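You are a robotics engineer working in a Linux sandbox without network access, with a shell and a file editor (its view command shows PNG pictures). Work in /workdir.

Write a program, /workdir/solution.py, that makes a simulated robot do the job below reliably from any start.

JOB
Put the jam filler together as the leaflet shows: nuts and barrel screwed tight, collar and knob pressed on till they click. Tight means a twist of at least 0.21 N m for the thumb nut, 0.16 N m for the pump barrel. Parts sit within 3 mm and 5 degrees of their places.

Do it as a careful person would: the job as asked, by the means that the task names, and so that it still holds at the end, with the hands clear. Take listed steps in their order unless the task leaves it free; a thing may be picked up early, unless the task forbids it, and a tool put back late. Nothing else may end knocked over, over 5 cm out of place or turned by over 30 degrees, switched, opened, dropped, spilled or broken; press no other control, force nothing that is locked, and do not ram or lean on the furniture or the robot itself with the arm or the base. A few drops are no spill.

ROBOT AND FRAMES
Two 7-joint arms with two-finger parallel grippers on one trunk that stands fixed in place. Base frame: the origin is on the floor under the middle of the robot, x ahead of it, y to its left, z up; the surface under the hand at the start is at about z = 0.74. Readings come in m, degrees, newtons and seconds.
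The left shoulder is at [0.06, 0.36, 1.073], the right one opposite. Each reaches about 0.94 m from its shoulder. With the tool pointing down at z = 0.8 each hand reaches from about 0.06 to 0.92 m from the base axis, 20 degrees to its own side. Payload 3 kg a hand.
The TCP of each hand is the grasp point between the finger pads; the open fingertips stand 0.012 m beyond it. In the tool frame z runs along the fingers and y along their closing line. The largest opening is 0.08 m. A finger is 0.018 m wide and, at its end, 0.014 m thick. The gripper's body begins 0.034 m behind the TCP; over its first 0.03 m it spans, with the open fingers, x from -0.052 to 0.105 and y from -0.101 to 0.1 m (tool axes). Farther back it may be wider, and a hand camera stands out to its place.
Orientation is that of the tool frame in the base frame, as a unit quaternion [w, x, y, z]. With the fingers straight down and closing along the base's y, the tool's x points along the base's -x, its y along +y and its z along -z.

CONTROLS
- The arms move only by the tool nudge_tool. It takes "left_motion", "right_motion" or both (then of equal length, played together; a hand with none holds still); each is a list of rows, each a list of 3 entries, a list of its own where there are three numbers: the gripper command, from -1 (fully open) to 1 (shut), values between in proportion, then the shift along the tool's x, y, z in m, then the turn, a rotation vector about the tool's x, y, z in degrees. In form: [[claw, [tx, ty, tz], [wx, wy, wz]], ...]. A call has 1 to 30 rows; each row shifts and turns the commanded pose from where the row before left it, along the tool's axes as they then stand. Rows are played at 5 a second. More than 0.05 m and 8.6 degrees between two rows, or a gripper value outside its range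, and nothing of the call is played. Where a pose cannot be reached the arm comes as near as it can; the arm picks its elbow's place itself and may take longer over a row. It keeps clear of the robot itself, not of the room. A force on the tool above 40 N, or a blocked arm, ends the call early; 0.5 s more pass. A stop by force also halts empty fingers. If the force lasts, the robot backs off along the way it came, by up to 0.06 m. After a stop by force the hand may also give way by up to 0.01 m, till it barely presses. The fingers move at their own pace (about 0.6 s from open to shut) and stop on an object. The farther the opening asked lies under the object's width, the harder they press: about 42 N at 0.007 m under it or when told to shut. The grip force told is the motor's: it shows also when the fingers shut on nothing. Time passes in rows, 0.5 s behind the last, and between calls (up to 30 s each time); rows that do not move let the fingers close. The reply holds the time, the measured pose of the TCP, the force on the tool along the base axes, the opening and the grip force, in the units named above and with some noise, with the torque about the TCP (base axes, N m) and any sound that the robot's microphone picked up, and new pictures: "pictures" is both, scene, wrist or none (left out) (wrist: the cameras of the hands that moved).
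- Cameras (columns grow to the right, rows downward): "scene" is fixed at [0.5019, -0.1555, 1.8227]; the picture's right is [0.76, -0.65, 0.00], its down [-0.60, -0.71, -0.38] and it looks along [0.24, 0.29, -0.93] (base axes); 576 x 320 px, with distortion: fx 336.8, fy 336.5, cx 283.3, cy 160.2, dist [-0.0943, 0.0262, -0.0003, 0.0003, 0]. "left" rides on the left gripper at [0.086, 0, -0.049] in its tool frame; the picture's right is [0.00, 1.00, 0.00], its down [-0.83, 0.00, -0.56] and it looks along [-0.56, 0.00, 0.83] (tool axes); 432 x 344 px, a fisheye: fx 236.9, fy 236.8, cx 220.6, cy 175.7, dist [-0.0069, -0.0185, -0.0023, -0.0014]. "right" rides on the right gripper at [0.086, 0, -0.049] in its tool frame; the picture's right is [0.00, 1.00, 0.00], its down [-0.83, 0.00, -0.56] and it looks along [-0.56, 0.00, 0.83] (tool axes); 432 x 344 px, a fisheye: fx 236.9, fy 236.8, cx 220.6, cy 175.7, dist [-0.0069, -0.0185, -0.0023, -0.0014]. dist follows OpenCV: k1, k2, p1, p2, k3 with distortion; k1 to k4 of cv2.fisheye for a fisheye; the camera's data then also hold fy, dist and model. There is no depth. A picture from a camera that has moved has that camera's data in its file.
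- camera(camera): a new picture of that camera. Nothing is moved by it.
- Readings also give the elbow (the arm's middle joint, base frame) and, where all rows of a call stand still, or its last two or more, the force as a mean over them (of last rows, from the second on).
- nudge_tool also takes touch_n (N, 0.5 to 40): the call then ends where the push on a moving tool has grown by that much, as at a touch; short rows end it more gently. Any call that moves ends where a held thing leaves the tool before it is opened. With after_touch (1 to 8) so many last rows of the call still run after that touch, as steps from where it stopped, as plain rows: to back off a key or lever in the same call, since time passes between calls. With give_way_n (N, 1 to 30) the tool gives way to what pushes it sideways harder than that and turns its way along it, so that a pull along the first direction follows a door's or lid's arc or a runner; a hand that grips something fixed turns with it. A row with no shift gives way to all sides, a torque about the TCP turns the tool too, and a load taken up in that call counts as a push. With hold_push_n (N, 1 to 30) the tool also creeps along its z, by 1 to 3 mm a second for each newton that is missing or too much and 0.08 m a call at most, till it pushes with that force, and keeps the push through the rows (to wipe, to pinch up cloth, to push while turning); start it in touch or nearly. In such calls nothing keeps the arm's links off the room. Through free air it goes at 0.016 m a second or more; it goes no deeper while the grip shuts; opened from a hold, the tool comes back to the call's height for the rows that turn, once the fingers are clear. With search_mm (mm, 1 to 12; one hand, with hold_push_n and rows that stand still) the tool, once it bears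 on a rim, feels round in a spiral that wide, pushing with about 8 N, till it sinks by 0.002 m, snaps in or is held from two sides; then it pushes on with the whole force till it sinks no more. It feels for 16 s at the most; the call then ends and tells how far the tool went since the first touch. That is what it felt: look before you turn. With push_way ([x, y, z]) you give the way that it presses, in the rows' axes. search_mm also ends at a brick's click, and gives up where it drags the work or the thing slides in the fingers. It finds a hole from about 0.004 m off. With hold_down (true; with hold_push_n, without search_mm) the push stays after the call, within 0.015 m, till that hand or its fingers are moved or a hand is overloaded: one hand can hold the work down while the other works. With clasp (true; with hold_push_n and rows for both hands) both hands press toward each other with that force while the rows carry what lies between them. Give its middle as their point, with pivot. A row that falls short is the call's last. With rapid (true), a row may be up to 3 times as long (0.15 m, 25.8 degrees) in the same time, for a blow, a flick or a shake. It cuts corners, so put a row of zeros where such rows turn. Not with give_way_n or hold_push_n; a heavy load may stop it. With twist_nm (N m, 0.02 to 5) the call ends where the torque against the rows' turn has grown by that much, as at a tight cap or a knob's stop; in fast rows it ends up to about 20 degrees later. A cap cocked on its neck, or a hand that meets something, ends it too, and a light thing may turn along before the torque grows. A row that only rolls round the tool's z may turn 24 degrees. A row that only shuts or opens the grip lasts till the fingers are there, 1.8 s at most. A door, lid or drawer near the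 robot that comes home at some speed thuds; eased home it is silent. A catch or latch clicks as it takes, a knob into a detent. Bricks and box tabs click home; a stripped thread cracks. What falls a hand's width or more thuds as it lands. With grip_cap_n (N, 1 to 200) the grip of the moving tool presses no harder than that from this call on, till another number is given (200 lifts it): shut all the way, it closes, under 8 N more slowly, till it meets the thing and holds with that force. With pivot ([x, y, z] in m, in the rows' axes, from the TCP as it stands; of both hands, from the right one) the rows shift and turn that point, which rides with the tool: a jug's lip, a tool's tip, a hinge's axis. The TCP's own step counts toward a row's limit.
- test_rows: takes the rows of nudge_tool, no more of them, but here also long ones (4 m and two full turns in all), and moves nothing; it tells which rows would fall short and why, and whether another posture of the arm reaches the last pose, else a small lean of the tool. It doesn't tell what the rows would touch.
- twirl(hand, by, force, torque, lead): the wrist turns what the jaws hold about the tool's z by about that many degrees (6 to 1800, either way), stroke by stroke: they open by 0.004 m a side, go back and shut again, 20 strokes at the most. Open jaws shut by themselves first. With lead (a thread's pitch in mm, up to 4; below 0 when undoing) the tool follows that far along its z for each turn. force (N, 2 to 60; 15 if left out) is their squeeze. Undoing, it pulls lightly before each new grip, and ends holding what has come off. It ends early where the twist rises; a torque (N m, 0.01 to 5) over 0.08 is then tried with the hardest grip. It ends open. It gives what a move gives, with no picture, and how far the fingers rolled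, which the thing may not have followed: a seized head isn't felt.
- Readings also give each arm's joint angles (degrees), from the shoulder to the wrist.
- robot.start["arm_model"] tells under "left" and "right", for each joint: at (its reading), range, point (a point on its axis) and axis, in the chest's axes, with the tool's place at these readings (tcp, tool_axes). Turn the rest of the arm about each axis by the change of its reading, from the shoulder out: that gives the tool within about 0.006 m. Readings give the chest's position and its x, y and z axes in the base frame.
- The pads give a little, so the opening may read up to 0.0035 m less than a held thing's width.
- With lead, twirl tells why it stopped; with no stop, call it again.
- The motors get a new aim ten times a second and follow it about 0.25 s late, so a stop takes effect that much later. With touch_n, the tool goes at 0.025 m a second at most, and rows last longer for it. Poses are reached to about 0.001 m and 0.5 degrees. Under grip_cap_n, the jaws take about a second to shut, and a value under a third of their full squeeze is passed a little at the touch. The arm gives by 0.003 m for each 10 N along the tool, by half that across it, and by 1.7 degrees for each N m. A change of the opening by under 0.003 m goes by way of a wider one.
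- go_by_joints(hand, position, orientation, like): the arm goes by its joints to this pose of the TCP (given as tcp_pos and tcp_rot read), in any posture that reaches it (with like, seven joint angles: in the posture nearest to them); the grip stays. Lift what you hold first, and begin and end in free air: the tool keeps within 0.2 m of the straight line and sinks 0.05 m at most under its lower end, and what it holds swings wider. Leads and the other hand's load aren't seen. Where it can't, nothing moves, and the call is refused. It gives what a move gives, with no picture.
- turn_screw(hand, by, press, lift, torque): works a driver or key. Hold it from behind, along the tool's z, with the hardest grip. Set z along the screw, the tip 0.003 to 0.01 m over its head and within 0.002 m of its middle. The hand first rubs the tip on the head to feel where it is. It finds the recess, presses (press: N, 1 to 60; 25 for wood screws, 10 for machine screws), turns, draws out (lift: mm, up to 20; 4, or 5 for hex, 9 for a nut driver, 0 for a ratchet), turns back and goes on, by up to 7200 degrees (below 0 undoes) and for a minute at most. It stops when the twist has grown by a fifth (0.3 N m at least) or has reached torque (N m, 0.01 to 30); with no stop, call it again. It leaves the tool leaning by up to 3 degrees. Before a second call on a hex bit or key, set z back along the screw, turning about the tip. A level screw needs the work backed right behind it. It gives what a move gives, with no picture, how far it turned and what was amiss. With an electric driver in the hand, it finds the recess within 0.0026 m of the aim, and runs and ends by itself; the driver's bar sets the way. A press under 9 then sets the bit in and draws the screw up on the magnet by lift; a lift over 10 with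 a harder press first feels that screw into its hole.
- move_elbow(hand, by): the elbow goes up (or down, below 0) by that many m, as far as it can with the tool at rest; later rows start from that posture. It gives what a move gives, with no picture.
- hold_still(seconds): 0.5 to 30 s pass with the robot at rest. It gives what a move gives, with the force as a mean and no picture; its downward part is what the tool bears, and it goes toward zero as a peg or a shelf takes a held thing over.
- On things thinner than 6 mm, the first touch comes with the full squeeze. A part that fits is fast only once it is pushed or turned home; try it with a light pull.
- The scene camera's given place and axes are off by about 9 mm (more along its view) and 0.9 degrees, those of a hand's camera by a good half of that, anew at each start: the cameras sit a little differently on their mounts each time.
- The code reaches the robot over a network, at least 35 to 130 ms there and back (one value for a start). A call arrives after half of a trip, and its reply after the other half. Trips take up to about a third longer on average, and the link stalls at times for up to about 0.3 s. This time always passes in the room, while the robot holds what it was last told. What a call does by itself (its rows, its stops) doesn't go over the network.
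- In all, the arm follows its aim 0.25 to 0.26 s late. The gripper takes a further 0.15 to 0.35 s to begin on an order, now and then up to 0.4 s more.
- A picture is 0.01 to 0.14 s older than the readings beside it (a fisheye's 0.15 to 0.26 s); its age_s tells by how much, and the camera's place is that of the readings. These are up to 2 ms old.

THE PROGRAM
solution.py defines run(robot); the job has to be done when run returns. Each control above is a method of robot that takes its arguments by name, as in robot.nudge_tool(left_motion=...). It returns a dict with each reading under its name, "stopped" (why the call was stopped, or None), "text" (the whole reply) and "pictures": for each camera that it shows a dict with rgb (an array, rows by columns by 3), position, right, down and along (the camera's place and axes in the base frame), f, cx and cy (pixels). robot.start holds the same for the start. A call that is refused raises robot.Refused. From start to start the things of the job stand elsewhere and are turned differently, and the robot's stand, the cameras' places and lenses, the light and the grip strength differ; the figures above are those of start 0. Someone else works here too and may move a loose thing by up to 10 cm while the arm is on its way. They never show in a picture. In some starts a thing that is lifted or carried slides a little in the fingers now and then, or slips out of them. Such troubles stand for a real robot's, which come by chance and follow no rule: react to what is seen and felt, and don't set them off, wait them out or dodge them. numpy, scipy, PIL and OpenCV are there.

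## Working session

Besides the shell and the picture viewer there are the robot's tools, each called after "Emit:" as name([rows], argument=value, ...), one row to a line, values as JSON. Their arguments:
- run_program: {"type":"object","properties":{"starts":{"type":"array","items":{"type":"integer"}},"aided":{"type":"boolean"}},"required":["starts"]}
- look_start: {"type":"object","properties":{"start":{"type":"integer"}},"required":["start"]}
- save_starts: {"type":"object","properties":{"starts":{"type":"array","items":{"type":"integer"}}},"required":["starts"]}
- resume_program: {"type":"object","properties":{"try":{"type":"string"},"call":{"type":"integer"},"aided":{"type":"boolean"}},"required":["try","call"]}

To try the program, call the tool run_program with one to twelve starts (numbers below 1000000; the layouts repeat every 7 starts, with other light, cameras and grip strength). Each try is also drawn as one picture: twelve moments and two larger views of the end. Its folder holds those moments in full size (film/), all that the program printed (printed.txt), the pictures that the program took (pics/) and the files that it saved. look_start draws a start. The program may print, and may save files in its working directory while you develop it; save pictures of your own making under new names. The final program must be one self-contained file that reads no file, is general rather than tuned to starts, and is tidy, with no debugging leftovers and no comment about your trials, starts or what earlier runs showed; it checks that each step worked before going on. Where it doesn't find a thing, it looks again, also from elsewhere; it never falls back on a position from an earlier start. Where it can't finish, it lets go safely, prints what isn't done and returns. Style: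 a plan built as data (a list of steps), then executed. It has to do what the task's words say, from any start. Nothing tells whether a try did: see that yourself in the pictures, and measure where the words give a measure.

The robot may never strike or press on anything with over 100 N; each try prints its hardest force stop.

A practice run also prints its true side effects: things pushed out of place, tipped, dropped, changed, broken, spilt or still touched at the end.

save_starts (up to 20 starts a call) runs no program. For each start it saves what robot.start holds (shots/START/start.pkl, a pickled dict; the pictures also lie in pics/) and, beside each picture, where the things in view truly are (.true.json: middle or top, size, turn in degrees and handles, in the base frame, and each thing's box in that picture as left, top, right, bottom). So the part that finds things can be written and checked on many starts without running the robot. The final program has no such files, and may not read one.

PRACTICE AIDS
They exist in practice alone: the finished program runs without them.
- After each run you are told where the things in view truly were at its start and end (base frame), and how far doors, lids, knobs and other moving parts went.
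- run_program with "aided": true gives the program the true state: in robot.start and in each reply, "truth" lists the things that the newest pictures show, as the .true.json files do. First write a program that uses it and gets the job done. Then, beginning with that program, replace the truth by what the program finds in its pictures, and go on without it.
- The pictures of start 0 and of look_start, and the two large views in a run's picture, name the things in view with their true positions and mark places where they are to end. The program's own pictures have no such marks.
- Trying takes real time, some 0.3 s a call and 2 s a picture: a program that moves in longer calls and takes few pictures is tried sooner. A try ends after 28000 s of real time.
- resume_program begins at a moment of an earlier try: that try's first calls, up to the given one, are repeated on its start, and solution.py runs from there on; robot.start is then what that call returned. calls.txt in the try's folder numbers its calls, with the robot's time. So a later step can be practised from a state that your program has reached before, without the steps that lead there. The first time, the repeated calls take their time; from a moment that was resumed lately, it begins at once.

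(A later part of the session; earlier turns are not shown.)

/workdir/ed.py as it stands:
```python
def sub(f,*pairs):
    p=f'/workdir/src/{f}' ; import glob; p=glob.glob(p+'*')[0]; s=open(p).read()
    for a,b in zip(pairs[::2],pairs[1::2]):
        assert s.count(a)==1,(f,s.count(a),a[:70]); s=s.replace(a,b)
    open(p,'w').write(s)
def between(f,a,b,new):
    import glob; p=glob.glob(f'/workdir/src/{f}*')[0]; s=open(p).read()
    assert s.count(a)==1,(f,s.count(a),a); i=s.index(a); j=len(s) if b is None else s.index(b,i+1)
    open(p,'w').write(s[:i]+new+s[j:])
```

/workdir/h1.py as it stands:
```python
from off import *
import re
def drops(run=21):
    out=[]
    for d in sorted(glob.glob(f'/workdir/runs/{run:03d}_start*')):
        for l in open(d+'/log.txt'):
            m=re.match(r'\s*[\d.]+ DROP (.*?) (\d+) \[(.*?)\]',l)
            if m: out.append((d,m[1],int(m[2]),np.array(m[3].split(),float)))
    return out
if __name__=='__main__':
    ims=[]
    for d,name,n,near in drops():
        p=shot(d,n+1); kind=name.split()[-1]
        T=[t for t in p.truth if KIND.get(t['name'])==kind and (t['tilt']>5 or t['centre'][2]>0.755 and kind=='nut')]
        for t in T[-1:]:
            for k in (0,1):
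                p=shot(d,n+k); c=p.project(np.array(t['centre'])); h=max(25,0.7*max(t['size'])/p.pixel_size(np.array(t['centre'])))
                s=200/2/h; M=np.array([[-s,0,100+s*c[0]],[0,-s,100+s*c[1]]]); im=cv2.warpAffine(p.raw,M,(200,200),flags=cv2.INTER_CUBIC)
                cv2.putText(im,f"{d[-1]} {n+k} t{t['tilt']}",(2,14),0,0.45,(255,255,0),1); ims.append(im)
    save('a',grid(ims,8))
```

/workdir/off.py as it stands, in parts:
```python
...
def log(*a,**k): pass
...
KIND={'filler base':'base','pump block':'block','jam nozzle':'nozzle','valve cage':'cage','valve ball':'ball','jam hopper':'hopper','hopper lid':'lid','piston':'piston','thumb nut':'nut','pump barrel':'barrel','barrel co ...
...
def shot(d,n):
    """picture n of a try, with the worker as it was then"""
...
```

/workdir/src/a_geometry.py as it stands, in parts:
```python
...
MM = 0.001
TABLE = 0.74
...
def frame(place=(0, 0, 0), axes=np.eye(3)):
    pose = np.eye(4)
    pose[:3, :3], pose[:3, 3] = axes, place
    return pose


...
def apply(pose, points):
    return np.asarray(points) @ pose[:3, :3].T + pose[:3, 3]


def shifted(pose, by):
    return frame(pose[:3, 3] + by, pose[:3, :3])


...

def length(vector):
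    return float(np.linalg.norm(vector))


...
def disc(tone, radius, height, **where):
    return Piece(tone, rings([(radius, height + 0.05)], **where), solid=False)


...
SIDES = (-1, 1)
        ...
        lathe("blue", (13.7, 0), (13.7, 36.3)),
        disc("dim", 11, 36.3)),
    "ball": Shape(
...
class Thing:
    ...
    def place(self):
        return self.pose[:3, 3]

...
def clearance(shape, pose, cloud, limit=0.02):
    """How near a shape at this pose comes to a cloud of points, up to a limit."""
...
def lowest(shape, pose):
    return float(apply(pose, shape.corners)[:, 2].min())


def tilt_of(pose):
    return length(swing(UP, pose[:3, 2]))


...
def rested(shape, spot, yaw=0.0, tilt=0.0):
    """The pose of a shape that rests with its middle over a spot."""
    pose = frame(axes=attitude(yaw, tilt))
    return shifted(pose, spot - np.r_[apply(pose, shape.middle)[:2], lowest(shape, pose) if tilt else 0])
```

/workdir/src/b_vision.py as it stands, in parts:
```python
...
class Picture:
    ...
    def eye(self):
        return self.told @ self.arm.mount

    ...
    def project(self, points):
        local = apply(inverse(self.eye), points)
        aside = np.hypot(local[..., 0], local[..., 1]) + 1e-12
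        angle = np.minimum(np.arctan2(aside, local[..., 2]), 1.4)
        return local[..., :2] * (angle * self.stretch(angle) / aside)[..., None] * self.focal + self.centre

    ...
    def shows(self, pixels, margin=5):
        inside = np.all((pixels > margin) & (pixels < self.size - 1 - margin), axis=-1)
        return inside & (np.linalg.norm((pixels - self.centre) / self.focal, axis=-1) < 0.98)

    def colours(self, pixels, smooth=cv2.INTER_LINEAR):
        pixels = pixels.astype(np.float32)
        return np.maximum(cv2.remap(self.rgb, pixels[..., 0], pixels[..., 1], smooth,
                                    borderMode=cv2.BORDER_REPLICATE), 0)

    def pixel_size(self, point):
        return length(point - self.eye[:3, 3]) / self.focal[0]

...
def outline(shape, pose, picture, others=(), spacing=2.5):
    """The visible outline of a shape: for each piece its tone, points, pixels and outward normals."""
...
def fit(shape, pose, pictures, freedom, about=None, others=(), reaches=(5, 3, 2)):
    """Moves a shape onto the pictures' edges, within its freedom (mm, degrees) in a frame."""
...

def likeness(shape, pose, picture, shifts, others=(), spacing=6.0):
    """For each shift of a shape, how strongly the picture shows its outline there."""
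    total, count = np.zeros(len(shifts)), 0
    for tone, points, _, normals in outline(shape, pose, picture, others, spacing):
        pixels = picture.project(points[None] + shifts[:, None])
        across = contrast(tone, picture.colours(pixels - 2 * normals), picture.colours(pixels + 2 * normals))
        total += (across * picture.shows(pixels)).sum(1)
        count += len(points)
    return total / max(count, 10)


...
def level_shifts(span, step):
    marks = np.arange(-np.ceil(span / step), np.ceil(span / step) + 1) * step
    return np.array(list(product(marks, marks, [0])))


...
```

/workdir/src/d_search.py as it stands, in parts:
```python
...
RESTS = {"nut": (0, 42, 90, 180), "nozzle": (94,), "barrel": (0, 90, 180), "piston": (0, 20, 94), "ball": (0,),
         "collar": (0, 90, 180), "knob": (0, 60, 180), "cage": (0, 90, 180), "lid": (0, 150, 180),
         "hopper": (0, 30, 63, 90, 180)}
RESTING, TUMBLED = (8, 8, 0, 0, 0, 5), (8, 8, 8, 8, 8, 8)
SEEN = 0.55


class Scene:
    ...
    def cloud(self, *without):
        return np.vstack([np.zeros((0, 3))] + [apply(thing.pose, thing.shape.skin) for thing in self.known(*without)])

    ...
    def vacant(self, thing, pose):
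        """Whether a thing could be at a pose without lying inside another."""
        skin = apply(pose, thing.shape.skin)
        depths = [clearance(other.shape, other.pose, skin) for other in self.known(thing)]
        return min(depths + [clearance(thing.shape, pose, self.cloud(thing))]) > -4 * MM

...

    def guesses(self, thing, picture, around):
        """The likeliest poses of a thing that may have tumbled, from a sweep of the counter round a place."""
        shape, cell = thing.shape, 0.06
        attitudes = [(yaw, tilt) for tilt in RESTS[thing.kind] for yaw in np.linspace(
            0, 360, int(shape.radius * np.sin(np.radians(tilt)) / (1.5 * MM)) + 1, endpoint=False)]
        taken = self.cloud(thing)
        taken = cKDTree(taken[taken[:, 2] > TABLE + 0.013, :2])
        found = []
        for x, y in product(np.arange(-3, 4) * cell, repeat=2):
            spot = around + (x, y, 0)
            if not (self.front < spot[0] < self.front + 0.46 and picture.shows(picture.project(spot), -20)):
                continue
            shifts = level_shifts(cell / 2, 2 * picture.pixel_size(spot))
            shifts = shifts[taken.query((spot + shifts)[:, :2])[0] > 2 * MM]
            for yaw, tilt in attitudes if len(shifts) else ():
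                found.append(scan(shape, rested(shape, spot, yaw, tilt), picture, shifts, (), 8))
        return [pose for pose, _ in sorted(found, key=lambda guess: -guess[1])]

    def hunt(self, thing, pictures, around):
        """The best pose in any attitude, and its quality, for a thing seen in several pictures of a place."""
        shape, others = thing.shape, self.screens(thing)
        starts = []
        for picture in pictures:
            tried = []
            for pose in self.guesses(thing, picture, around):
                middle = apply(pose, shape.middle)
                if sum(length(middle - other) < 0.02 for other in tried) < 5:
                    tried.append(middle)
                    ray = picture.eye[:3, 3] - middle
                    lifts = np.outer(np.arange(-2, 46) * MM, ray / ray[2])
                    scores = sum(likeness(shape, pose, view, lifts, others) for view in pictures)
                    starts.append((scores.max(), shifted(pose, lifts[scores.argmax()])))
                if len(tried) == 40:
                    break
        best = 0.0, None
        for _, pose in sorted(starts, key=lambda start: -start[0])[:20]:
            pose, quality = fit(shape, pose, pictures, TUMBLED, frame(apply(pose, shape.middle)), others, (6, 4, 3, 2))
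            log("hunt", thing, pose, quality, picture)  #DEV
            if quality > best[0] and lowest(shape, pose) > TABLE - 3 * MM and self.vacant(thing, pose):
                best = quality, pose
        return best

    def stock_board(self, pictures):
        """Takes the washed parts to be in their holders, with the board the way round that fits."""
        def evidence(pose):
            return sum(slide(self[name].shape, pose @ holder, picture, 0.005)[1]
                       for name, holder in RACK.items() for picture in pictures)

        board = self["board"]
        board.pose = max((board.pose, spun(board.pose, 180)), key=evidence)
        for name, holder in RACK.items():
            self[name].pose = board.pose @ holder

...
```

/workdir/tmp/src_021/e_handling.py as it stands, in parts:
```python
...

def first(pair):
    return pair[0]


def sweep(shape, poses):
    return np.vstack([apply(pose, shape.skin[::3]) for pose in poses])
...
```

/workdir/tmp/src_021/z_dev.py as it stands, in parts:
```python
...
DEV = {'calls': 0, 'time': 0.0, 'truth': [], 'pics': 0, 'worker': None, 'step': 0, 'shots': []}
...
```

View /workdir/tmp/a.png

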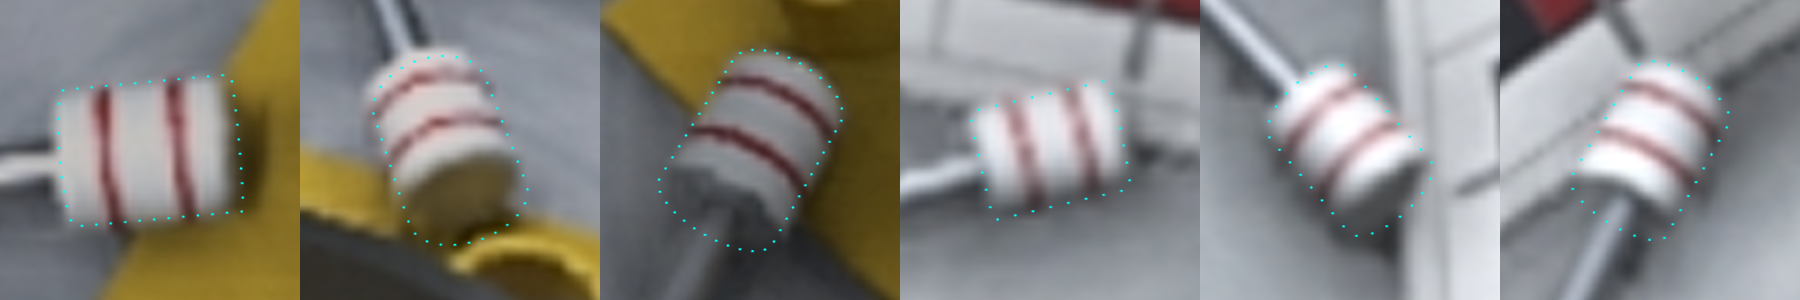

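```bash
cd /workdir && python3 - <<'EOF'
from ed import *
sub('a_','''        disc("dim", 11, 36.3)),''','''        disc("dim", 6, 0),
        disc("dim", 11, 36.3)),''')
between('d_','    def guesses(self','    def stock_board(self','''    def guesses(self, thing, picture, around):
        """Poses for a thing that may have tumbled, likeliest first, from a sweep round a place."""
        shape = thing.shape
        step = max(2.4 * MM, shape.radius / 15)
        cell = level_shifts(15 * step, step)
        attitudes = [(yaw, tilt) for tilt in RESTS[thing.kind] for yaw in np.linspace(
            0, 360, int(2.4 * shape.radius * np.sin(np.radians(tilt)) / step) + 1, endpoint=False)]
        taken = self.cloud(thing)
        taken = cKDTree(taken[taken[:, 2] > TABLE + 0.013, :2])
        found = []
        for spot in around + level_shifts(0.14, 30 * step):
            places = spot + cell
            shifts = cell[picture.shows(picture.project(places)) & (taken.query(places[:, :2])[0] > 2 * MM)
                          & (np.abs(places[:, 0] - self.front - COUNTER_DEPTH / 2) < COUNTER_DEPTH / 2)]
            blur = max(2.0, 0.8 * step / picture.pixel_size(spot))
            for yaw, tilt in attitudes if len(shifts) else ():
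                pose = rested(shape, spot, yaw, tilt)
                scores = likeness(shape, pose, picture, shifts, (), 4 * blur, blur)
                found.append((scores.max(), shifted(pose, shifts[scores.argmax()])))
        return [pose for _, pose in sorted(found, key=first, reverse=True)]

    def weigh(self, thing, pose, pictures):
        """Fits a thing freely; the merit is less where it is hidden, hangs in the air or lies in the counter."""
        shape, others = thing.shape, self.screens(thing)
        pose, quality = fit(shape, pose, pictures, TUMBLED, frame(apply(pose, shape.middle)), others, (6, 4, 3, 2))
        shown, whole = (sum(len(part[1]) for picture in pictures for part in outline(shape, pose, picture, screens, 8))
                        for screens in (others, ()))
        gap = min(lowest(shape, pose) - TABLE, max(0.0, clearance(shape, pose, self.cloud(thing)) - MM))
        merit = quality - 0.3 * (1 - shown / max(whole, 1)) - 0.03 * max(0.0, abs(gap) / MM - 1)
        log("weigh", thing, pose, merit, pictures[-1])  #DEV
        return merit * self.vacant(thing, pose), pose

    def hunt(self, thing, pictures, around):
        """The merits and poses, best first, that a thing may have in several pictures of one place."""
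        starts = []
        for picture in pictures[:2]:
            tried = []
            for pose in self.guesses(thing, picture, around):
                middle = apply(pose, thing.shape.middle)
                if len(tried) < 40 and sum(length(middle - other) < 0.02 for other in tried) < 8:
                    tried.append(middle)
                    ray = picture.eye[:3, 3] - middle
                    lifts = np.outer(np.arange(30) * MM, ray / ray[2])
                    scores = sum(likeness(thing.shape, pose, view, lifts) for view in pictures)
                    starts.append((scores.max(), shifted(pose, lifts[scores.argmax()])))
        starts = sorted(starts, key=first, reverse=True)[:24]
        return sorted((self.weigh(thing, pose, pictures) for _, pose in starts), key=first, reverse=True)

''')
sub('d_','SEEN = 0.55\n','SEEN = 0.55\nCOUNTER_DEPTH = 0.45\n')
sub('e_','''def first(pair):
    return pair[0]


''','')
sub('a_','''def length(vector):''','''def first(pair):
    return pair[0]


def length(vector):''')
sub('b_','''def likeness(shape, pose, picture, shifts, others=(), spacing=6.0):''','''def likeness(shape, pose, picture, shifts, others=(), spacing=6.0, blur=2.0):''',
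'''picture.colours(pixels - 2 * normals), picture.colours(pixels + 2 * normals))''','''*[picture.colours(pixels + side * blur * normals) for side in SIDES])''')
EOF
cat > h2.py <<'EOF'
import os; os.environ['OMP_NUM_THREADS']=os.environ['OPENBLAS_NUM_THREADS']='1'
from h1 import *
import off
cv2.setNumThreads(1)
def one(a):
    d,name,n,near=a
    P=[shot(d,n+k) for k in range(3)]; W=P[-1].W; t=W.scene[name]; t0=time.time()
    T=[x for p in P for x in p.truth]
    for o in W.scene.things.values():
        if not o.known and o is not t:
            c=[x for x in T if KIND.get(x['name'])==o.kind and x['tilt']<3]
            if c and o.kind!='nut': o.pose=shifted(frame(),np.array(c[0]['centre'])-o.shape.middle)
    L=W.scene.hunt(t,P,near); q,pose=L[0]
    mid=apply(pose,t.shape.middle); c=min([x for x in T if KIND.get(x['name'])==t.kind],key=lambda x:length(x['centre']-mid))
    alt=max([qq for qq,pp in L if length(apply(pp,t.shape.middle)-mid)>0.015]+[0]); alt2=max([qq for qq,pp in L if length(apply(pp,t.shape.middle)-mid)<0.015 and pp[:3,2]@pose[:3,2]<0.8]+[0])
    return f"{d[-1]} {name} {n} q {q:.2f} else {alt:.2f} other {alt2:.2f} err {((mid-c['centre'])*1e3).round(1)} tilt {tilt_of(pose):.0f}/{c['tilt']} {time.time()-t0:.0f}s"
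if __name__=='__main__':
    from multiprocessing import Pool
    D=[x for x in drops(int(sys.argv[1])) if len(sys.argv)<3 or re.search(sys.argv[2],f'{x[0][-1]} {x[1]}')]
    for r in Pool(2).imap(one,D): print(r,flush=True)
EOF
timeout 575 python3 h2.py 21 'hopper|piston|knob|nut|1 cage|2 lid|3 collar'
```

```text
1 hopper 19 q 0.92 else 0.49 other 0.00 err [-1.1  0.5 -0.2] tilt 0/0 63s
1 piston 26 q 0.69 else 0.57 other 0.00 err [-2.7  0.1 -0.4] tilt 89/90 30s
1 knob 31 q 0.98 else 0.00 other 0.76 err [-1.1 -0.3  0.9] tilt 170/170 21s
1 cage 41 q 0.90 else 0.02 other 0.81 err [-0.8  0.3  1.4] tilt 0/0 27s
1 left nut 46 q 0.52 else 0.00 other 0.00 err [-0.5  1.   0.6] tilt 178/0 35s
1 right nut 51 q 0.88 else 0.52 other 0.73 err [-0.3 -0.3  0.7] tilt 178/180 33s
2 hopper 19 q 0.92 else 0.52 other 0.00 err [-0.1 -0.7 -0.4] tilt 0/0 66s
2 piston 26 q 0.62 else 0.60 other 0.00 err [38.5  9.5 -4.1] tilt 94/94 31s
2 knob 31 q 0.98 else -0.00 other 0.80 err [-0.  -0.5 -1. ] tilt 1/0 26s
2 left nut 42 q 0.98 else 0.00 other 0.85 err [-0.1 -1.   1.1] tilt 12/0 39s
2 right nut 47 q 0.95 else 0.87 other 0.60 err [ 0.  -1.1  0.6] tilt 1/0 38s
2 lid 52 q 1.00 else 0.63 other 0.00 err [ 0.  -0.6 -0.4] tilt 0/0 26s
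3 hopper 19 q 0.94 else 0.50 other 0.00 err [-0.6  0.3 -0.3] tilt 0/0 68s
3 piston 26 q 0.74 else 0.63 other 0.47 err [-0.4 -0.2 -2.6] tilt 99/96 33s
3 knob 31 q 0.99 else 0.00 other 0.71 err [-0.1  0.5  1.1] tilt 178/180 22s
3 collar 36 q 0.98 else 0.00 other 0.60 err [-0.5 -0.3 -0.7] tilt 2/0 20s
3 left nut 46 q 0.99 else 0.00 other 0.74 err [-0.8 -0.5  0. ] tilt 179/180 38s
3 right nut 51 q 0.88 else 0.88 other 0.70 err [-0.6 -0.2  0.8] tilt 178/180 35s
4 hopper 19 q 0.90 else 0.37 other 0.00 err [ 0.1 -0.4 -0.2] tilt 0/0 58s
4 piston 26 q 0.57 else 0.55 other 0.00 err [ 77.4 241.3  -9.4] tilt 14/19 28s
4 knob 31 q 0.98 else -0.00 other 0.68 err [ 0.  -0.6  1.2] tilt 178/180 18s
4 left nut 46 q 0.49 else 0.00 other 0.00 err [0.8 0.4 1. ] tilt 168/0 34s
4 right nut 51 q 0.96 else 0.57 other 0.70 err [-0.1 -1.1  0.5] tilt 179/180 30s
6 hopper 19 q 0.93 else 0.36 other 0.00 err [ 0.6  0.  -1.2] tilt 30/30 63s
6 knob 25 q 0.71 else 0.23 other 0.67 err [ 1.1 -0.8 -1.5] tilt 64/180 21s
6 left nut 36 q 0.98 else 0.00 other 0.00 err [-0.2  0.2 -0.2] tilt 40/40 37s
6 right nut 41 q 0.91 else 0.61 other 0.69 err [-0.1  0.2  0.2] tilt 90/90 25s
```

```bash
cd /workdir && grep -h -B3 "did not arrive (out of reach)" runs/019*/log.txt runs/020*/log.txt | cut -c1-330 | head -24; for s in 14 15 16 17 18 19 20 21 22 23 24 25; do echo "== $s"; ./lg 20 $s | grep twirl | grep -v "by: 1440.*torque: 0.3" | cut -c1-200 | head -3;  V=1 ./lg 20 $s "=====.4" | grep -m1 -E " w 4[5-8]\.[0-9] [1-9][0-9]" | awk '{print $NF}'; done
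```

```text
1399.6 #528 r 1  [ 605.7 -242.8  830.7] y20.4 t10.0 F 0.7 -0.3 -0.1 M -0.01 -0.01 0.02 w 19.6 0.1
1400.8 #529 r 1  [ 605.4 -242.8  830.7] y20.3 t9.9 F -1.2 0.2 -0.4 M 0.01 0.06 -0.03 w 3.0 42.1
1406.9 #530 r 26  [ 642.9  207.2 1033.6] y91.1 t9.7 F -0.6 0.7 -1.2 M 0.03 0.12 0.01 w 3.0 42.6 right hand out of reach, approached as far as the arm can: row 21 (row 21: the arm is stretched; short by 0.004 m and 1.0 degrees)
1406.9 SETBACK the right hand did not arrive (out of reach)
--
1408.8 #514 l 1  [ 583.2 -238.1  831.9] y-57.8 t0.3 F 0.7 -0.1 0.0 M 0.0 0.01 -0.03 w 19.5 0.0
1410.4 #515 l 1  [ 583.  -238.   831.8] y-57.8 t0.3 F -0.7 1.1 0.2 M -0.03 0.05 0.01 w 2.6 25.2
1415.5 #516 l 25  [ 579.3 -232.3 1025.4] y-57.6 t0.1 F 0.0 0.3 -2.0 M -0.05 0.05 0.03 w 2.5 25.1 left hand out of reach, approached as far as the arm can: row 9 (row 9: the arm would meet the other arm; short by 0.012 m and 0.0 degrees)
1415.5 SETBACK the left hand did not arrive (out of reach)
== 14
== 15
38.7
== 16
 361.7 #169 l twirl {by: 1440, force: 15, torque: 0.08, lead: 1.25} [665.6 251.4 830.3] y122.8 t0.3 F 0.0 -0.6 -0.1 M 0.02 0.0 0.01 w 42.3 0.0 fingers rolled: 1040.0 strokes: 7
 424.5 #170 l twirl {by: 1440, force: 15, torque: 0.08, lead: 1.25} [665.3 251.5 827.4] y132.5 t0.8 F -0.3 -0.2 0.7 M 0.02 -0.01 -0.04 w 42.3 0.0 fingers rolled: 890.0 strokes: 6
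 458.8 #171 l twirl {by: 1440, force: 15, torque: 0.08, lead: 1.25} [665.2 251.6 827. ] y153.2 t0.6 F -0.3 -0.4 0.4 M -0.02 0.01 -0.05 w 42.9 0.1 fingers rolled: 142.0 strokes: 5 stopped: TWIST
27.0
== 17
 359.5 #155 l twirl {by: 1440, force: 15, torque: 0.08, lead: 1.25} [678.6 269.9 832.5] y131.3 t0.2 F -0.4 -0.2 -0.2 M -0.02 0.0 -0.01 w 42.5 0.2 fingers rolled: 670.0 strokes: 9
 424.9 #156 l twirl {by: 1440, force: 15, torque: 0.08, lead: 1.25} [678.1 270.3 829.5] y130.5 t0.4 F -0.9 0.0 -0.7 M 0.03 0.0 -0.02 w 42.8 0.1 fingers rolled: 721.0 strokes: 7
 496.3 #157 l twirl {by: 1440, force: 15, torque: 0.08, lead: 1.25} [678.9 270. 828.3] y-142.1 t0.7 F -0.1 -0.3 -0.5 M -0.03 0.02 0.02 w 41.9 0.1 fingers rolled: 673.0 strokes: 8 stopped: TWIST
39.9
== 18
 338.7 #145 l twirl {by: 1440, force: 15, torque: 0.08, lead: 1.25} [681.3 258.7 829.6] y125.5 t0.7 F -0.1 -0.6 -0.4 M -0.02 0.03 0.03 w 42.7 0.1 fingers rolled: 1030.0 strokes: 7
 399.6 #146 l twirl {by: 1440, force: 15, torque: 0.08, lead: 1.25} [680.6 259.5 828. ] y125.1 t0.8 F -0.5 0.5 1.1 M -0.01 0.01 0.01 w 43.4 0.0 fingers rolled: 721.0 strokes: 7
 446.1 #147 l twirl {by: 1440, force: 15, torque: 0.08, lead: 1.25} [681.5 259.9 827.5] y-142.6 t1.1 F -0.7 -0.6 0.3 M -0.01 0.03 0.0 w 43.2 0.1 fingers rolled: 306.0 strokes: 6 stopped: TWIST
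26.9
== 19
40.7
== 20
45.3
== 21
== 22
 365.7 #166 l twirl {by: 1440, force: 15, torque: 0.08, lead: 1.25} [675.5 259.3 832.3] y125.5 t0.5 F 0.0 -0.2 -0.4 M -0.01 -0.01 0.01 w 42.5 0.0 fingers rolled: 670.0 strokes: 9
 428.4 #167 l twirl {by: 1440, force: 15, torque: 0.08, lead: 1.25} [675.2 259.3 830.5] y124.1 t0.9 F 0.1 -0.2 -0.3 M 0.03 0.02 -0.03 w 42.5 0.0 fingers rolled: 721.0 strokes: 7
 490.1 #168 l twirl {by: 1440, force: 15, torque: 0.08, lead: 1.25} [675.3 259.1 828.9] y-149.1 t0.6 F -0.1 -0.1 -0.9 M 0.03 0.03 0.01 w 42.6 0.0 fingers rolled: 662.0 strokes: 6 stopped: TWIST
42.4
== 23
 387.9 #173 l twirl {by: 1440, force: 15, torque: 0.08, lead: 1.25} [667.3 250.1 832.2] y-116.5 t0.3 F 0.0 0.0 0.4 M 0.0 -0.03 0.03 w 42.4 0.1 fingers rolled: 561.0 strokes: 9
 456.5 #174 l twirl {by: 1440, force: 15, torque: 0.08, lead: 1.25} [667.2 250.3 829.9] y-117.3 t0.6 F 0.0 -0.5 -0.9 M -0.02 0.02 0.02 w 42.4 0.1 fingers rolled: 601.0 strokes: 9
 522.7 #175 l twirl {by: 1440, force: 15, torque: 0.08, lead: 1.25} [666.3 250.8 828.8] y-47.8 t0.5 F 0.0 0.3 -0.1 M -0.01 0.03 0.03 w 42.4 0.0 fingers rolled: 470.0 strokes: 9
24.4
== 24
31.0
== 25
 345.6 #152 l twirl {by: 1440, force: 15, torque: 0.08, lead: 1.25} [678.9 260.2 831.6] y-114.5 t0.6 F -0.4 -0.2 0.8 M 0.01 0.04 -0.01 w 42.1 0.0 fingers rolled: 730.0 strokes: 7
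 408.1 #153 l twirl {by: 1440, force: 15, torque: 0.08, lead: 1.25} [678.4 259.6 830.3] y124.6 t1.0 F 0.2 -0.4 -0.2 M -0.02 -0.03 -0.02 w 42.1 0.0 fingers rolled: 841.0 strokes: 7
 465.5 #154 l twirl {by: 1440, force: 15, torque: 0.08, lead: 1.25} [678.4 259.6 829.1] y-135.5 t1.6 F -0.5 0.2 0.0 M -0.02 0.02 0.01 w 42.1 0.1 fingers rolled: 496.0 strokes: 7 stopped: TWIST
36.1
```

```bash
cd /workdir && cat exp/tight.py; for s in 16 23 25; do echo "== $s"; ./lg 20 $s | grep -E "twirl|TIGHT|tight|twist" | grep -v "torque: 0.08" | cut -c1-210 | head -14; done
```

```text
def tighten_exp(worker, seat, twist, pitch):
    part = worker.scene[seat.part]
    arm, grip, hold = worker.make_way(part, part.pose, [replace(GRIPS[part.kind][0], pitches=(0,))])
    worker.seize(arm, part, grip, hold)
    arm.roll(90, 8, hold_push_n=4)
    def yaw():
        arm.robot.camera(camera=arm.side)
        c = [t for t in DEV['truth'] if KIND.get(t['name']) == part.kind]
        t = min(c, key=lambda t: length(np.array(t['centre'][:2]) - arm.pose[:2, 3]))
        b = [t['yaw'] for t in DEV['truth'] if t['name'] == 'pump block']
        trace('YAW', t['yaw'], 'block', b, 'z', t['centre'][2])
    staged = seat is not RIGHT_NUT
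    for _ in range(5):
        arm.call("twirl", hand=arm.side, by=1440, force=15, torque=0.08 if staged else 0.25, lead=pitch)
        if arm.stopped: break
    yaw()
    z = (seat.pose(worker.scene) @ hold)[2, 3]
    for T in ((0.12, 0.17, 0.22, 0.27, 0.32) if staged else (0.25, 0.32)):
        p = frame(np.r_[arm.pose[:2, 3], z], tool_axes(arm.facing(arm.pose[:3, 3]) + 10))
        arm.claw = 1 - 42 * MM / 0.04
        arm.move(p); arm.settle(p, 0.5 * MM, 2); arm.grip(0); arm.pause(1)
        if seat is LEFT_NUT or not staged:
            arm.roll(60, 30, twist_nm=T)
        else:
            arm.call("twirl", hand=arm.side, by=90, force=15, torque=T, lead=pitch)
        yaw()
        arm.grip(0.042)
    worker.let_go(arm, 2 * MM)
    worker.scene.touched()
    inspect(worker, arm, seat, 0)
PLAN = [(t, tighten_exp if a is tighten else a, *d) for t, a, *d in PLAN]
== 16
 283.0 ===== 6 left thumb nut tight
 471.5 #178 l 30 {twist_nm: 0.12} [665.3 251.6 825.5] y-6.8 t0.3 F -1.0 -0.9 1.1 M 0.01 0.01 -0.02 w 26.8 27.1 stopped in row 4 (left hand): the torque grew by the amount asked
 479.3 #186 l 30 {twist_nm: 0.17} [666.7 251.4 825.8] y-3.7 t0.3 F -2.4 -0.2 1.6 M -0.09 0.04 -0.03 w 26.9 27.2 stopped in row 4 (left hand): the torque grew by the amount asked
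 487.3 #194 l 30 {twist_nm: 0.22} [666.8 251.6 826.1] y-4.9 t0.0 F 0.3 -0.1 -0.3 M 0.12 0.03 -0.09 w 26.5 27.2 stopped in row 4 (left hand): the torque grew by the amount asked
 496.9 #202 l 30 {twist_nm: 0.27} [666.9 251.4 825.4] y-12.1 t0.0 F -0.2 -0.1 -0.1 M 0.02 -0.03 -0.2 w 26.9 27.8 stopped in row 7 (left hand): the torque grew by the amount asked
 506.3 #210 l 30 {twist_nm: 0.32} [665.9 251.5 825.1] y-13.1 t0.0 F 0.1 0.1 0.8 M 0.14 -0.03 -0.09 w 26.7 27.4 stopped in row 8 (left hand): the torque grew by the amount asked
 543.8 ===== 8 right thumb nut tight
 623.7 #252 l twirl {by: 1440, force: 15, torque: 0.25, lead: 1.25} [731.7 102. 829.9] y127.8 t0.6 F 0.0 0.4 -0.4 M 0.0 0.01 0.02 w 41.7 0.0 fingers rolled: 1020.0 strokes: 7
 687.1 #253 l twirl {by: 1440, force: 15, torque: 0.25, lead: 1.25} [731.8 101.4 827.2] y127.6 t1.0 F 0.0 0.0 0.3 M 0.0 0.03 -0.03 w 42.2 0.1 fingers rolled: 900.0 strokes: 6
 725.7 #254 l twirl {by: 1440, force: 15, torque: 0.25, lead: 1.25} [731.4 101.3 827.6] y-163.3 t1.0 F 0.7 -0.2 -1.0 M 0.0 0.0 0.0 w 41.7 0.1 fingers rolled: 289.0 strokes: 4 stopped: TWIST
 735.1 #260 l 30 {twist_nm: 0.25} [731.3 101.9 824.9] y-14.1 t0.1 F 0.6 1.1 0.2 M -0.01 0.08 -0.19 w 26.8 26.9 stopped in row 3 (left hand): the torque grew by the amount asked
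 741.7 #266 l 30 {twist_nm: 0.32} [731.3 101.7 825. ] y-14.3 t0.1 F 1.5 0.8 0.1 M -0.04 0.07 -0.11 w 27.1 27.2 stopped in row 3 (left hand): the torque grew by the amount asked
 871.8 ===== 12 pump barrel tight
1027.3 #373 l twirl {by: 90, force: 15, torque: 0.12, lead: 1.5} [714. 143.1 857.2] y-18.2 t0.0 F -0.4 0.5 -0.6 M -0.01 0.01 0.02 w 42.1 0.1 fingers rolled: 2.0 strokes: 2 stopped: TWIST
== 23
 306.4 ===== 6 left thumb nut tight
 586.1 #183 l 30 {twist_nm: 0.12} [666.6 250.6 825.3] y-0.9 t0.1 F -0.3 1.1 0.5 M 0.15 0.04 -0.02 w 26.9 25.4 stopped in row 2 (left hand): the torque grew by the amount asked
 592.1 #189 l 30 {twist_nm: 0.17} [666.7 250.5 825.3] y-2.3 t0.1 F -1.0 1.7 0.7 M -0.2 -0.04 -0.17 w 26.6 24.9 stopped in row 3 (left hand): the torque grew by the amount asked
 599.0 #195 l 30 {twist_nm: 0.22} [666.4 250.6 825.3] y-6.1 t0.1 F 1.3 -0.7 -0.1 M 0.01 -0.04 -0.03 w 26.7 25.1 stopped in row 4 (left hand): the torque grew by the amount asked
 607.2 #201 l 30 {twist_nm: 0.27} [666.6 250.6 825.3] y-10.3 t0.1 F -1.2 -0.4 0.2 M -0.04 -0.12 -0.03 w 26.4 24.9 stopped in row 6 (left hand): the torque grew by the amount asked
 616.1 #207 l 30 {twist_nm: 0.32} [666.5 250.6 825.3] y-14.7 t0.0 F 0.0 1.3 0.5 M -0.1 0.01 -0.22 w 26.5 25.7 stopped in row 8 (left hand): the torque grew by the amount asked
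 654.0 ===== 8 right thumb nut tight
 732.6 #248 l twirl {by: 1440, force: 15, torque: 0.25, lead: 1.25} [734.8 101.4 829.9] y129.2 t0.8 F -1.1 0.1 1.1 M -0.01 -0.02 0.02 w 42.4 0.1 fingers rolled: 1020.0 strokes: 7
 795.5 #249 l twirl {by: 1440, force: 15, torque: 0.25, lead: 1.25} [735.1 101.1 827.7] y128.6 t0.9 F 0.1 -0.3 -0.2 M -0.02 0.01 -0.01 w 43.6 0.0 fingers rolled: 900.0 strokes: 6
 830.0 #250 l twirl {by: 1440, force: 15, torque: 0.25, lead: 1.25} [735.1 100.8 827.6] y-60.7 t0.9 F 0.0 0.6 0.9 M 0.01 -0.01 -0.03 w 42.9 0.1 fingers rolled: 184.0 strokes: 4 stopped: TWIST
 837.4 #256 l 30 {twist_nm: 0.25} [734.9 101. 825.7] y-11.9 t0.1 F -0.3 0.6 0.3 M -0.14 0.04 -0.12 w 27.4 25.1 stopped in row 2 (left hand): the torque grew by the amount asked
 847.4 #264 l 30 {twist_nm: 0.32} [734.9 101. 826.1] y-32.8 t0.1 F -1.8 -0.1 1.6 M 0.09 -0.03 -0.07 w 26.9 24.1 stopped in row 12 (left hand): the torque grew by the amount asked
 979.0 ===== 12 pump barrel tight
1091.9 #363 l twirl {by: 90, force: 15, torque: 0.12, lead: 1.5} [715.9 143.1 856.8] y-8.8 t0.3 F -0.2 -0.2 -0.4 M 0.0 -0.01 0.0 w 43.6 0.0 fingers rolled: 0.0 strokes: 2 stopped: TWIST
== 25
 268.8 ===== 6 left thumb nut tight
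 475.1 #161 l 30 {twist_nm: 0.12} [677.9 259.5 825.2] y0.2 t0.5 F 1.7 -0.1 -0.4 M -0.02 0.0 0.02 w 27.3 35.8 stopped in row 2 (left hand): the torque grew by the amount asked
 481.1 #167 l 30 {twist_nm: 0.17} [678. 259.7 825.3] y-3.3 t0.3 F 0.5 1.1 0.3 M 0.12 0.07 0.02 w 27.4 36.0 stopped in row 3 (left hand): the torque grew by the amount asked
 488.7 #173 l 30 {twist_nm: 0.22} [678.3 259.6 825.5] y-6.7 t0.1 F 0.2 1.2 -0.2 M -0.14 0.05 0.03 w 27.0 36.2 stopped in row 5 (left hand): the torque grew by the amount asked
 495.1 #179 l 30 {twist_nm: 0.27} [678.3 259.7 825.5] y-0.7 t0.0 F 0.9 0.3 -0.8 M 0.04 0.0 -0.23 w 26.8 36.1 stopped in row 3 (left hand): the torque grew by the amount asked
 501.1 #185 l 30 {twist_nm: 0.32} [678.4 259.7 825.6] y-1.1 t0.1 F -0.8 0.2 0.7 M -0.14 -0.05 -0.19 w 26.3 35.7 stopped in row 3 (left hand): the torque grew by the amount asked
 533.5 ===== 8 right thumb nut tight
 613.3 #220 l twirl {by: 1440, force: 15, torque: 0.25, lead: 1.25} [723.1 101.6 830.6] y124.7 t0.7 F 0.8 -0.5 0.2 M 0.03 0.01 0.0 w 42.7 0.1 fingers rolled: 1030.0 strokes: 7
 676.8 #221 l twirl {by: 1440, force: 15, torque: 0.25, lead: 1.25} [722.5 102.1 828.7] y124.2 t0.9 F 0.2 0.5 0.6 M 0.02 -0.02 -0.02 w 42.7 0.1 fingers rolled: 900.0 strokes: 6
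 714.1 #222 l twirl {by: 1440, force: 15, torque: 0.25, lead: 1.25} [722.7 101.8 828.9] y-114.0 t0.6 F 0.1 -0.2 -0.1 M -0.03 -0.02 -0.03 w 42.7 0.0 fingers rolled: 236.0 strokes: 4 stopped: TWIST
 723.2 #229 l 30 {twist_nm: 0.25} [722.3 101.6 825.3] y-12.6 t0.2 F 1.4 1.2 -0.5 M -0.31 0.07 -0.12 w 27.1 35.7 stopped in row 3 (left hand): the torque grew by the amount asked
 730.4 #235 l 30 {twist_nm: 0.32} [722.3 101.7 825.3] y-22.7 t0.2 F -0.9 1.3 -0.6 M 0.06 0.02 -0.09 w 26.3 35.5 stopped in row 7 (left hand): the torque grew by the amount asked
 860.8 ===== 12 pump barrel tight
1003.7 #337 l twirl {by: 90, force: 15, torque: 0.12, lead: 1.5} [711.7 145.7 856.5] y-9.2 t0.1 F -0.3 0.4 0.1 M 0.01 0.02 -0.01 w 43.2 0.1 fingers rolled: 0.0 strokes: 2 stopped: TWIST
```

```bash
cd /workdir && for s in 16 23 25 18; do echo "== $s"; ./lg 20 $s "=====.8" | sed '/===== 9/,/===== 12/d; /===== 13/,$d' | grep -E "twirl|YAW|twist" | sed -E 's/.*(torque: [0-9.]+|twist_nm: [0-9.]+).*(rolled: [-0-9.]+|row [0-9]+)( strokes: [0-9]+)?( stopped: TWIST)?.*/\1 \2\4/; s/.*YAW ([-0-9.]+) block.*z ([0-9.]+)/=> \1 z\2/' | tr '\n' ';'; echo; done
```

```text
== 16
torque: 0.25 rolled: 1020.0;torque: 0.25 rolled: 900.0;torque: 0.25 rolled: 289.0 stopped: TWIST;=> -149.0 z0.819;twist_nm: 0.25 row 3;=> -149.0 z0.819;twist_nm: 0.32 row 3;=> -148.0 z0.819;torque: 0.08 rolled: 609.0;torque: 0.08 rolled: 365.0 stopped: TWIST;=> -56.0 z0.832;torque: 0.12 rolled: 2.0 stopped: TWIST;=> -63.0 z0.832;torque: 0.17 rolled: 2.0 stopped: TWIST;=> -64.0 z0.832;torque: 0.22 rolled: 2.0 stopped: TWIST;=> -72.0 z0.832;torque: 0.27 rolled: 28.0 stopped: TWIST;=> -79.0 z0.832;torque: 0.32 rolled: 90.0;=> -79.0 z0.832;
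== 23
torque: 0.25 rolled: 1020.0;torque: 0.25 rolled: 900.0;torque: 0.25 rolled: 184.0 stopped: TWIST;=> -135.0 z0.819;twist_nm: 0.25 row 2;=> -135.0 z0.819;twist_nm: 0.32 row 12;=> -137.0 z0.819;torque: 0.08 rolled: 946.0 stopped: TWIST;=> -71.0 z0.832;torque: 0.12 rolled: 0.0 stopped: TWIST;=> -77.0 z0.832;torque: 0.17 rolled: 0.0 stopped: TWIST;=> -84.0 z0.832;torque: 0.22 rolled: 2.0 stopped: TWIST;=> -86.0 z0.832;torque: 0.27 rolled: 2.0 stopped: TWIST;=> -86.0 z0.832;torque: 0.32 rolled: 90.0;=> -86.0 z0.832;
== 25
torque: 0.25 rolled: 1030.0;torque: 0.25 rolled: 900.0;torque: 0.25 rolled: 236.0 stopped: TWIST;=> -98.0 z0.819;twist_nm: 0.25 row 3;=> -97.0 z0.819;twist_nm: 0.32 row 7;=> -97.0 z0.819;torque: 0.08 rolled: 551.0;torque: 0.08 rolled: 406.0 stopped: TWIST;=> -75.0 z0.832;torque: 0.12 rolled: 0.0 stopped: TWIST;=> -82.0 z0.832;torque: 0.17 rolled: 1.0 stopped: TWIST;=> -85.0 z0.832;torque: 0.22 rolled: 2.0 stopped: TWIST;=> -89.0 z0.832;torque: 0.27 rolled: 90.0;=> -89.0 z0.832;torque: 0.32 rolled: 90.0;=> -89.0 z0.832;
== 18
torque: 0.25 rolled: 1030.0;torque: 0.25 rolled: 900.0;torque: 0.25 rolled: 428.0 stopped: TWIST;=> -63.0 z0.819;twist_nm: 0.25 row 5;=> -63.0 z0.819;twist_nm: 0.32 row 5;=> -64.0 z0.819;torque: 0.08 rolled: 957.0 stopped: TWIST;=> -78.0 z0.832;torque: 0.12 rolled: 1.0 stopped: TWIST;=> -85.0 z0.832;torque: 0.17 rolled: 2.0 stopped: TWIST;=> -89.0 z0.832;torque: 0.22 rolled: 2.0 stopped: TWIST;=> -91.0 z0.832;torque: 0.27 rolled: 30.0 stopped: TWIST;=> -91.0 z0.832;torque: 0.32 rolled: 90.0;=> -91.0 z0.832;
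```

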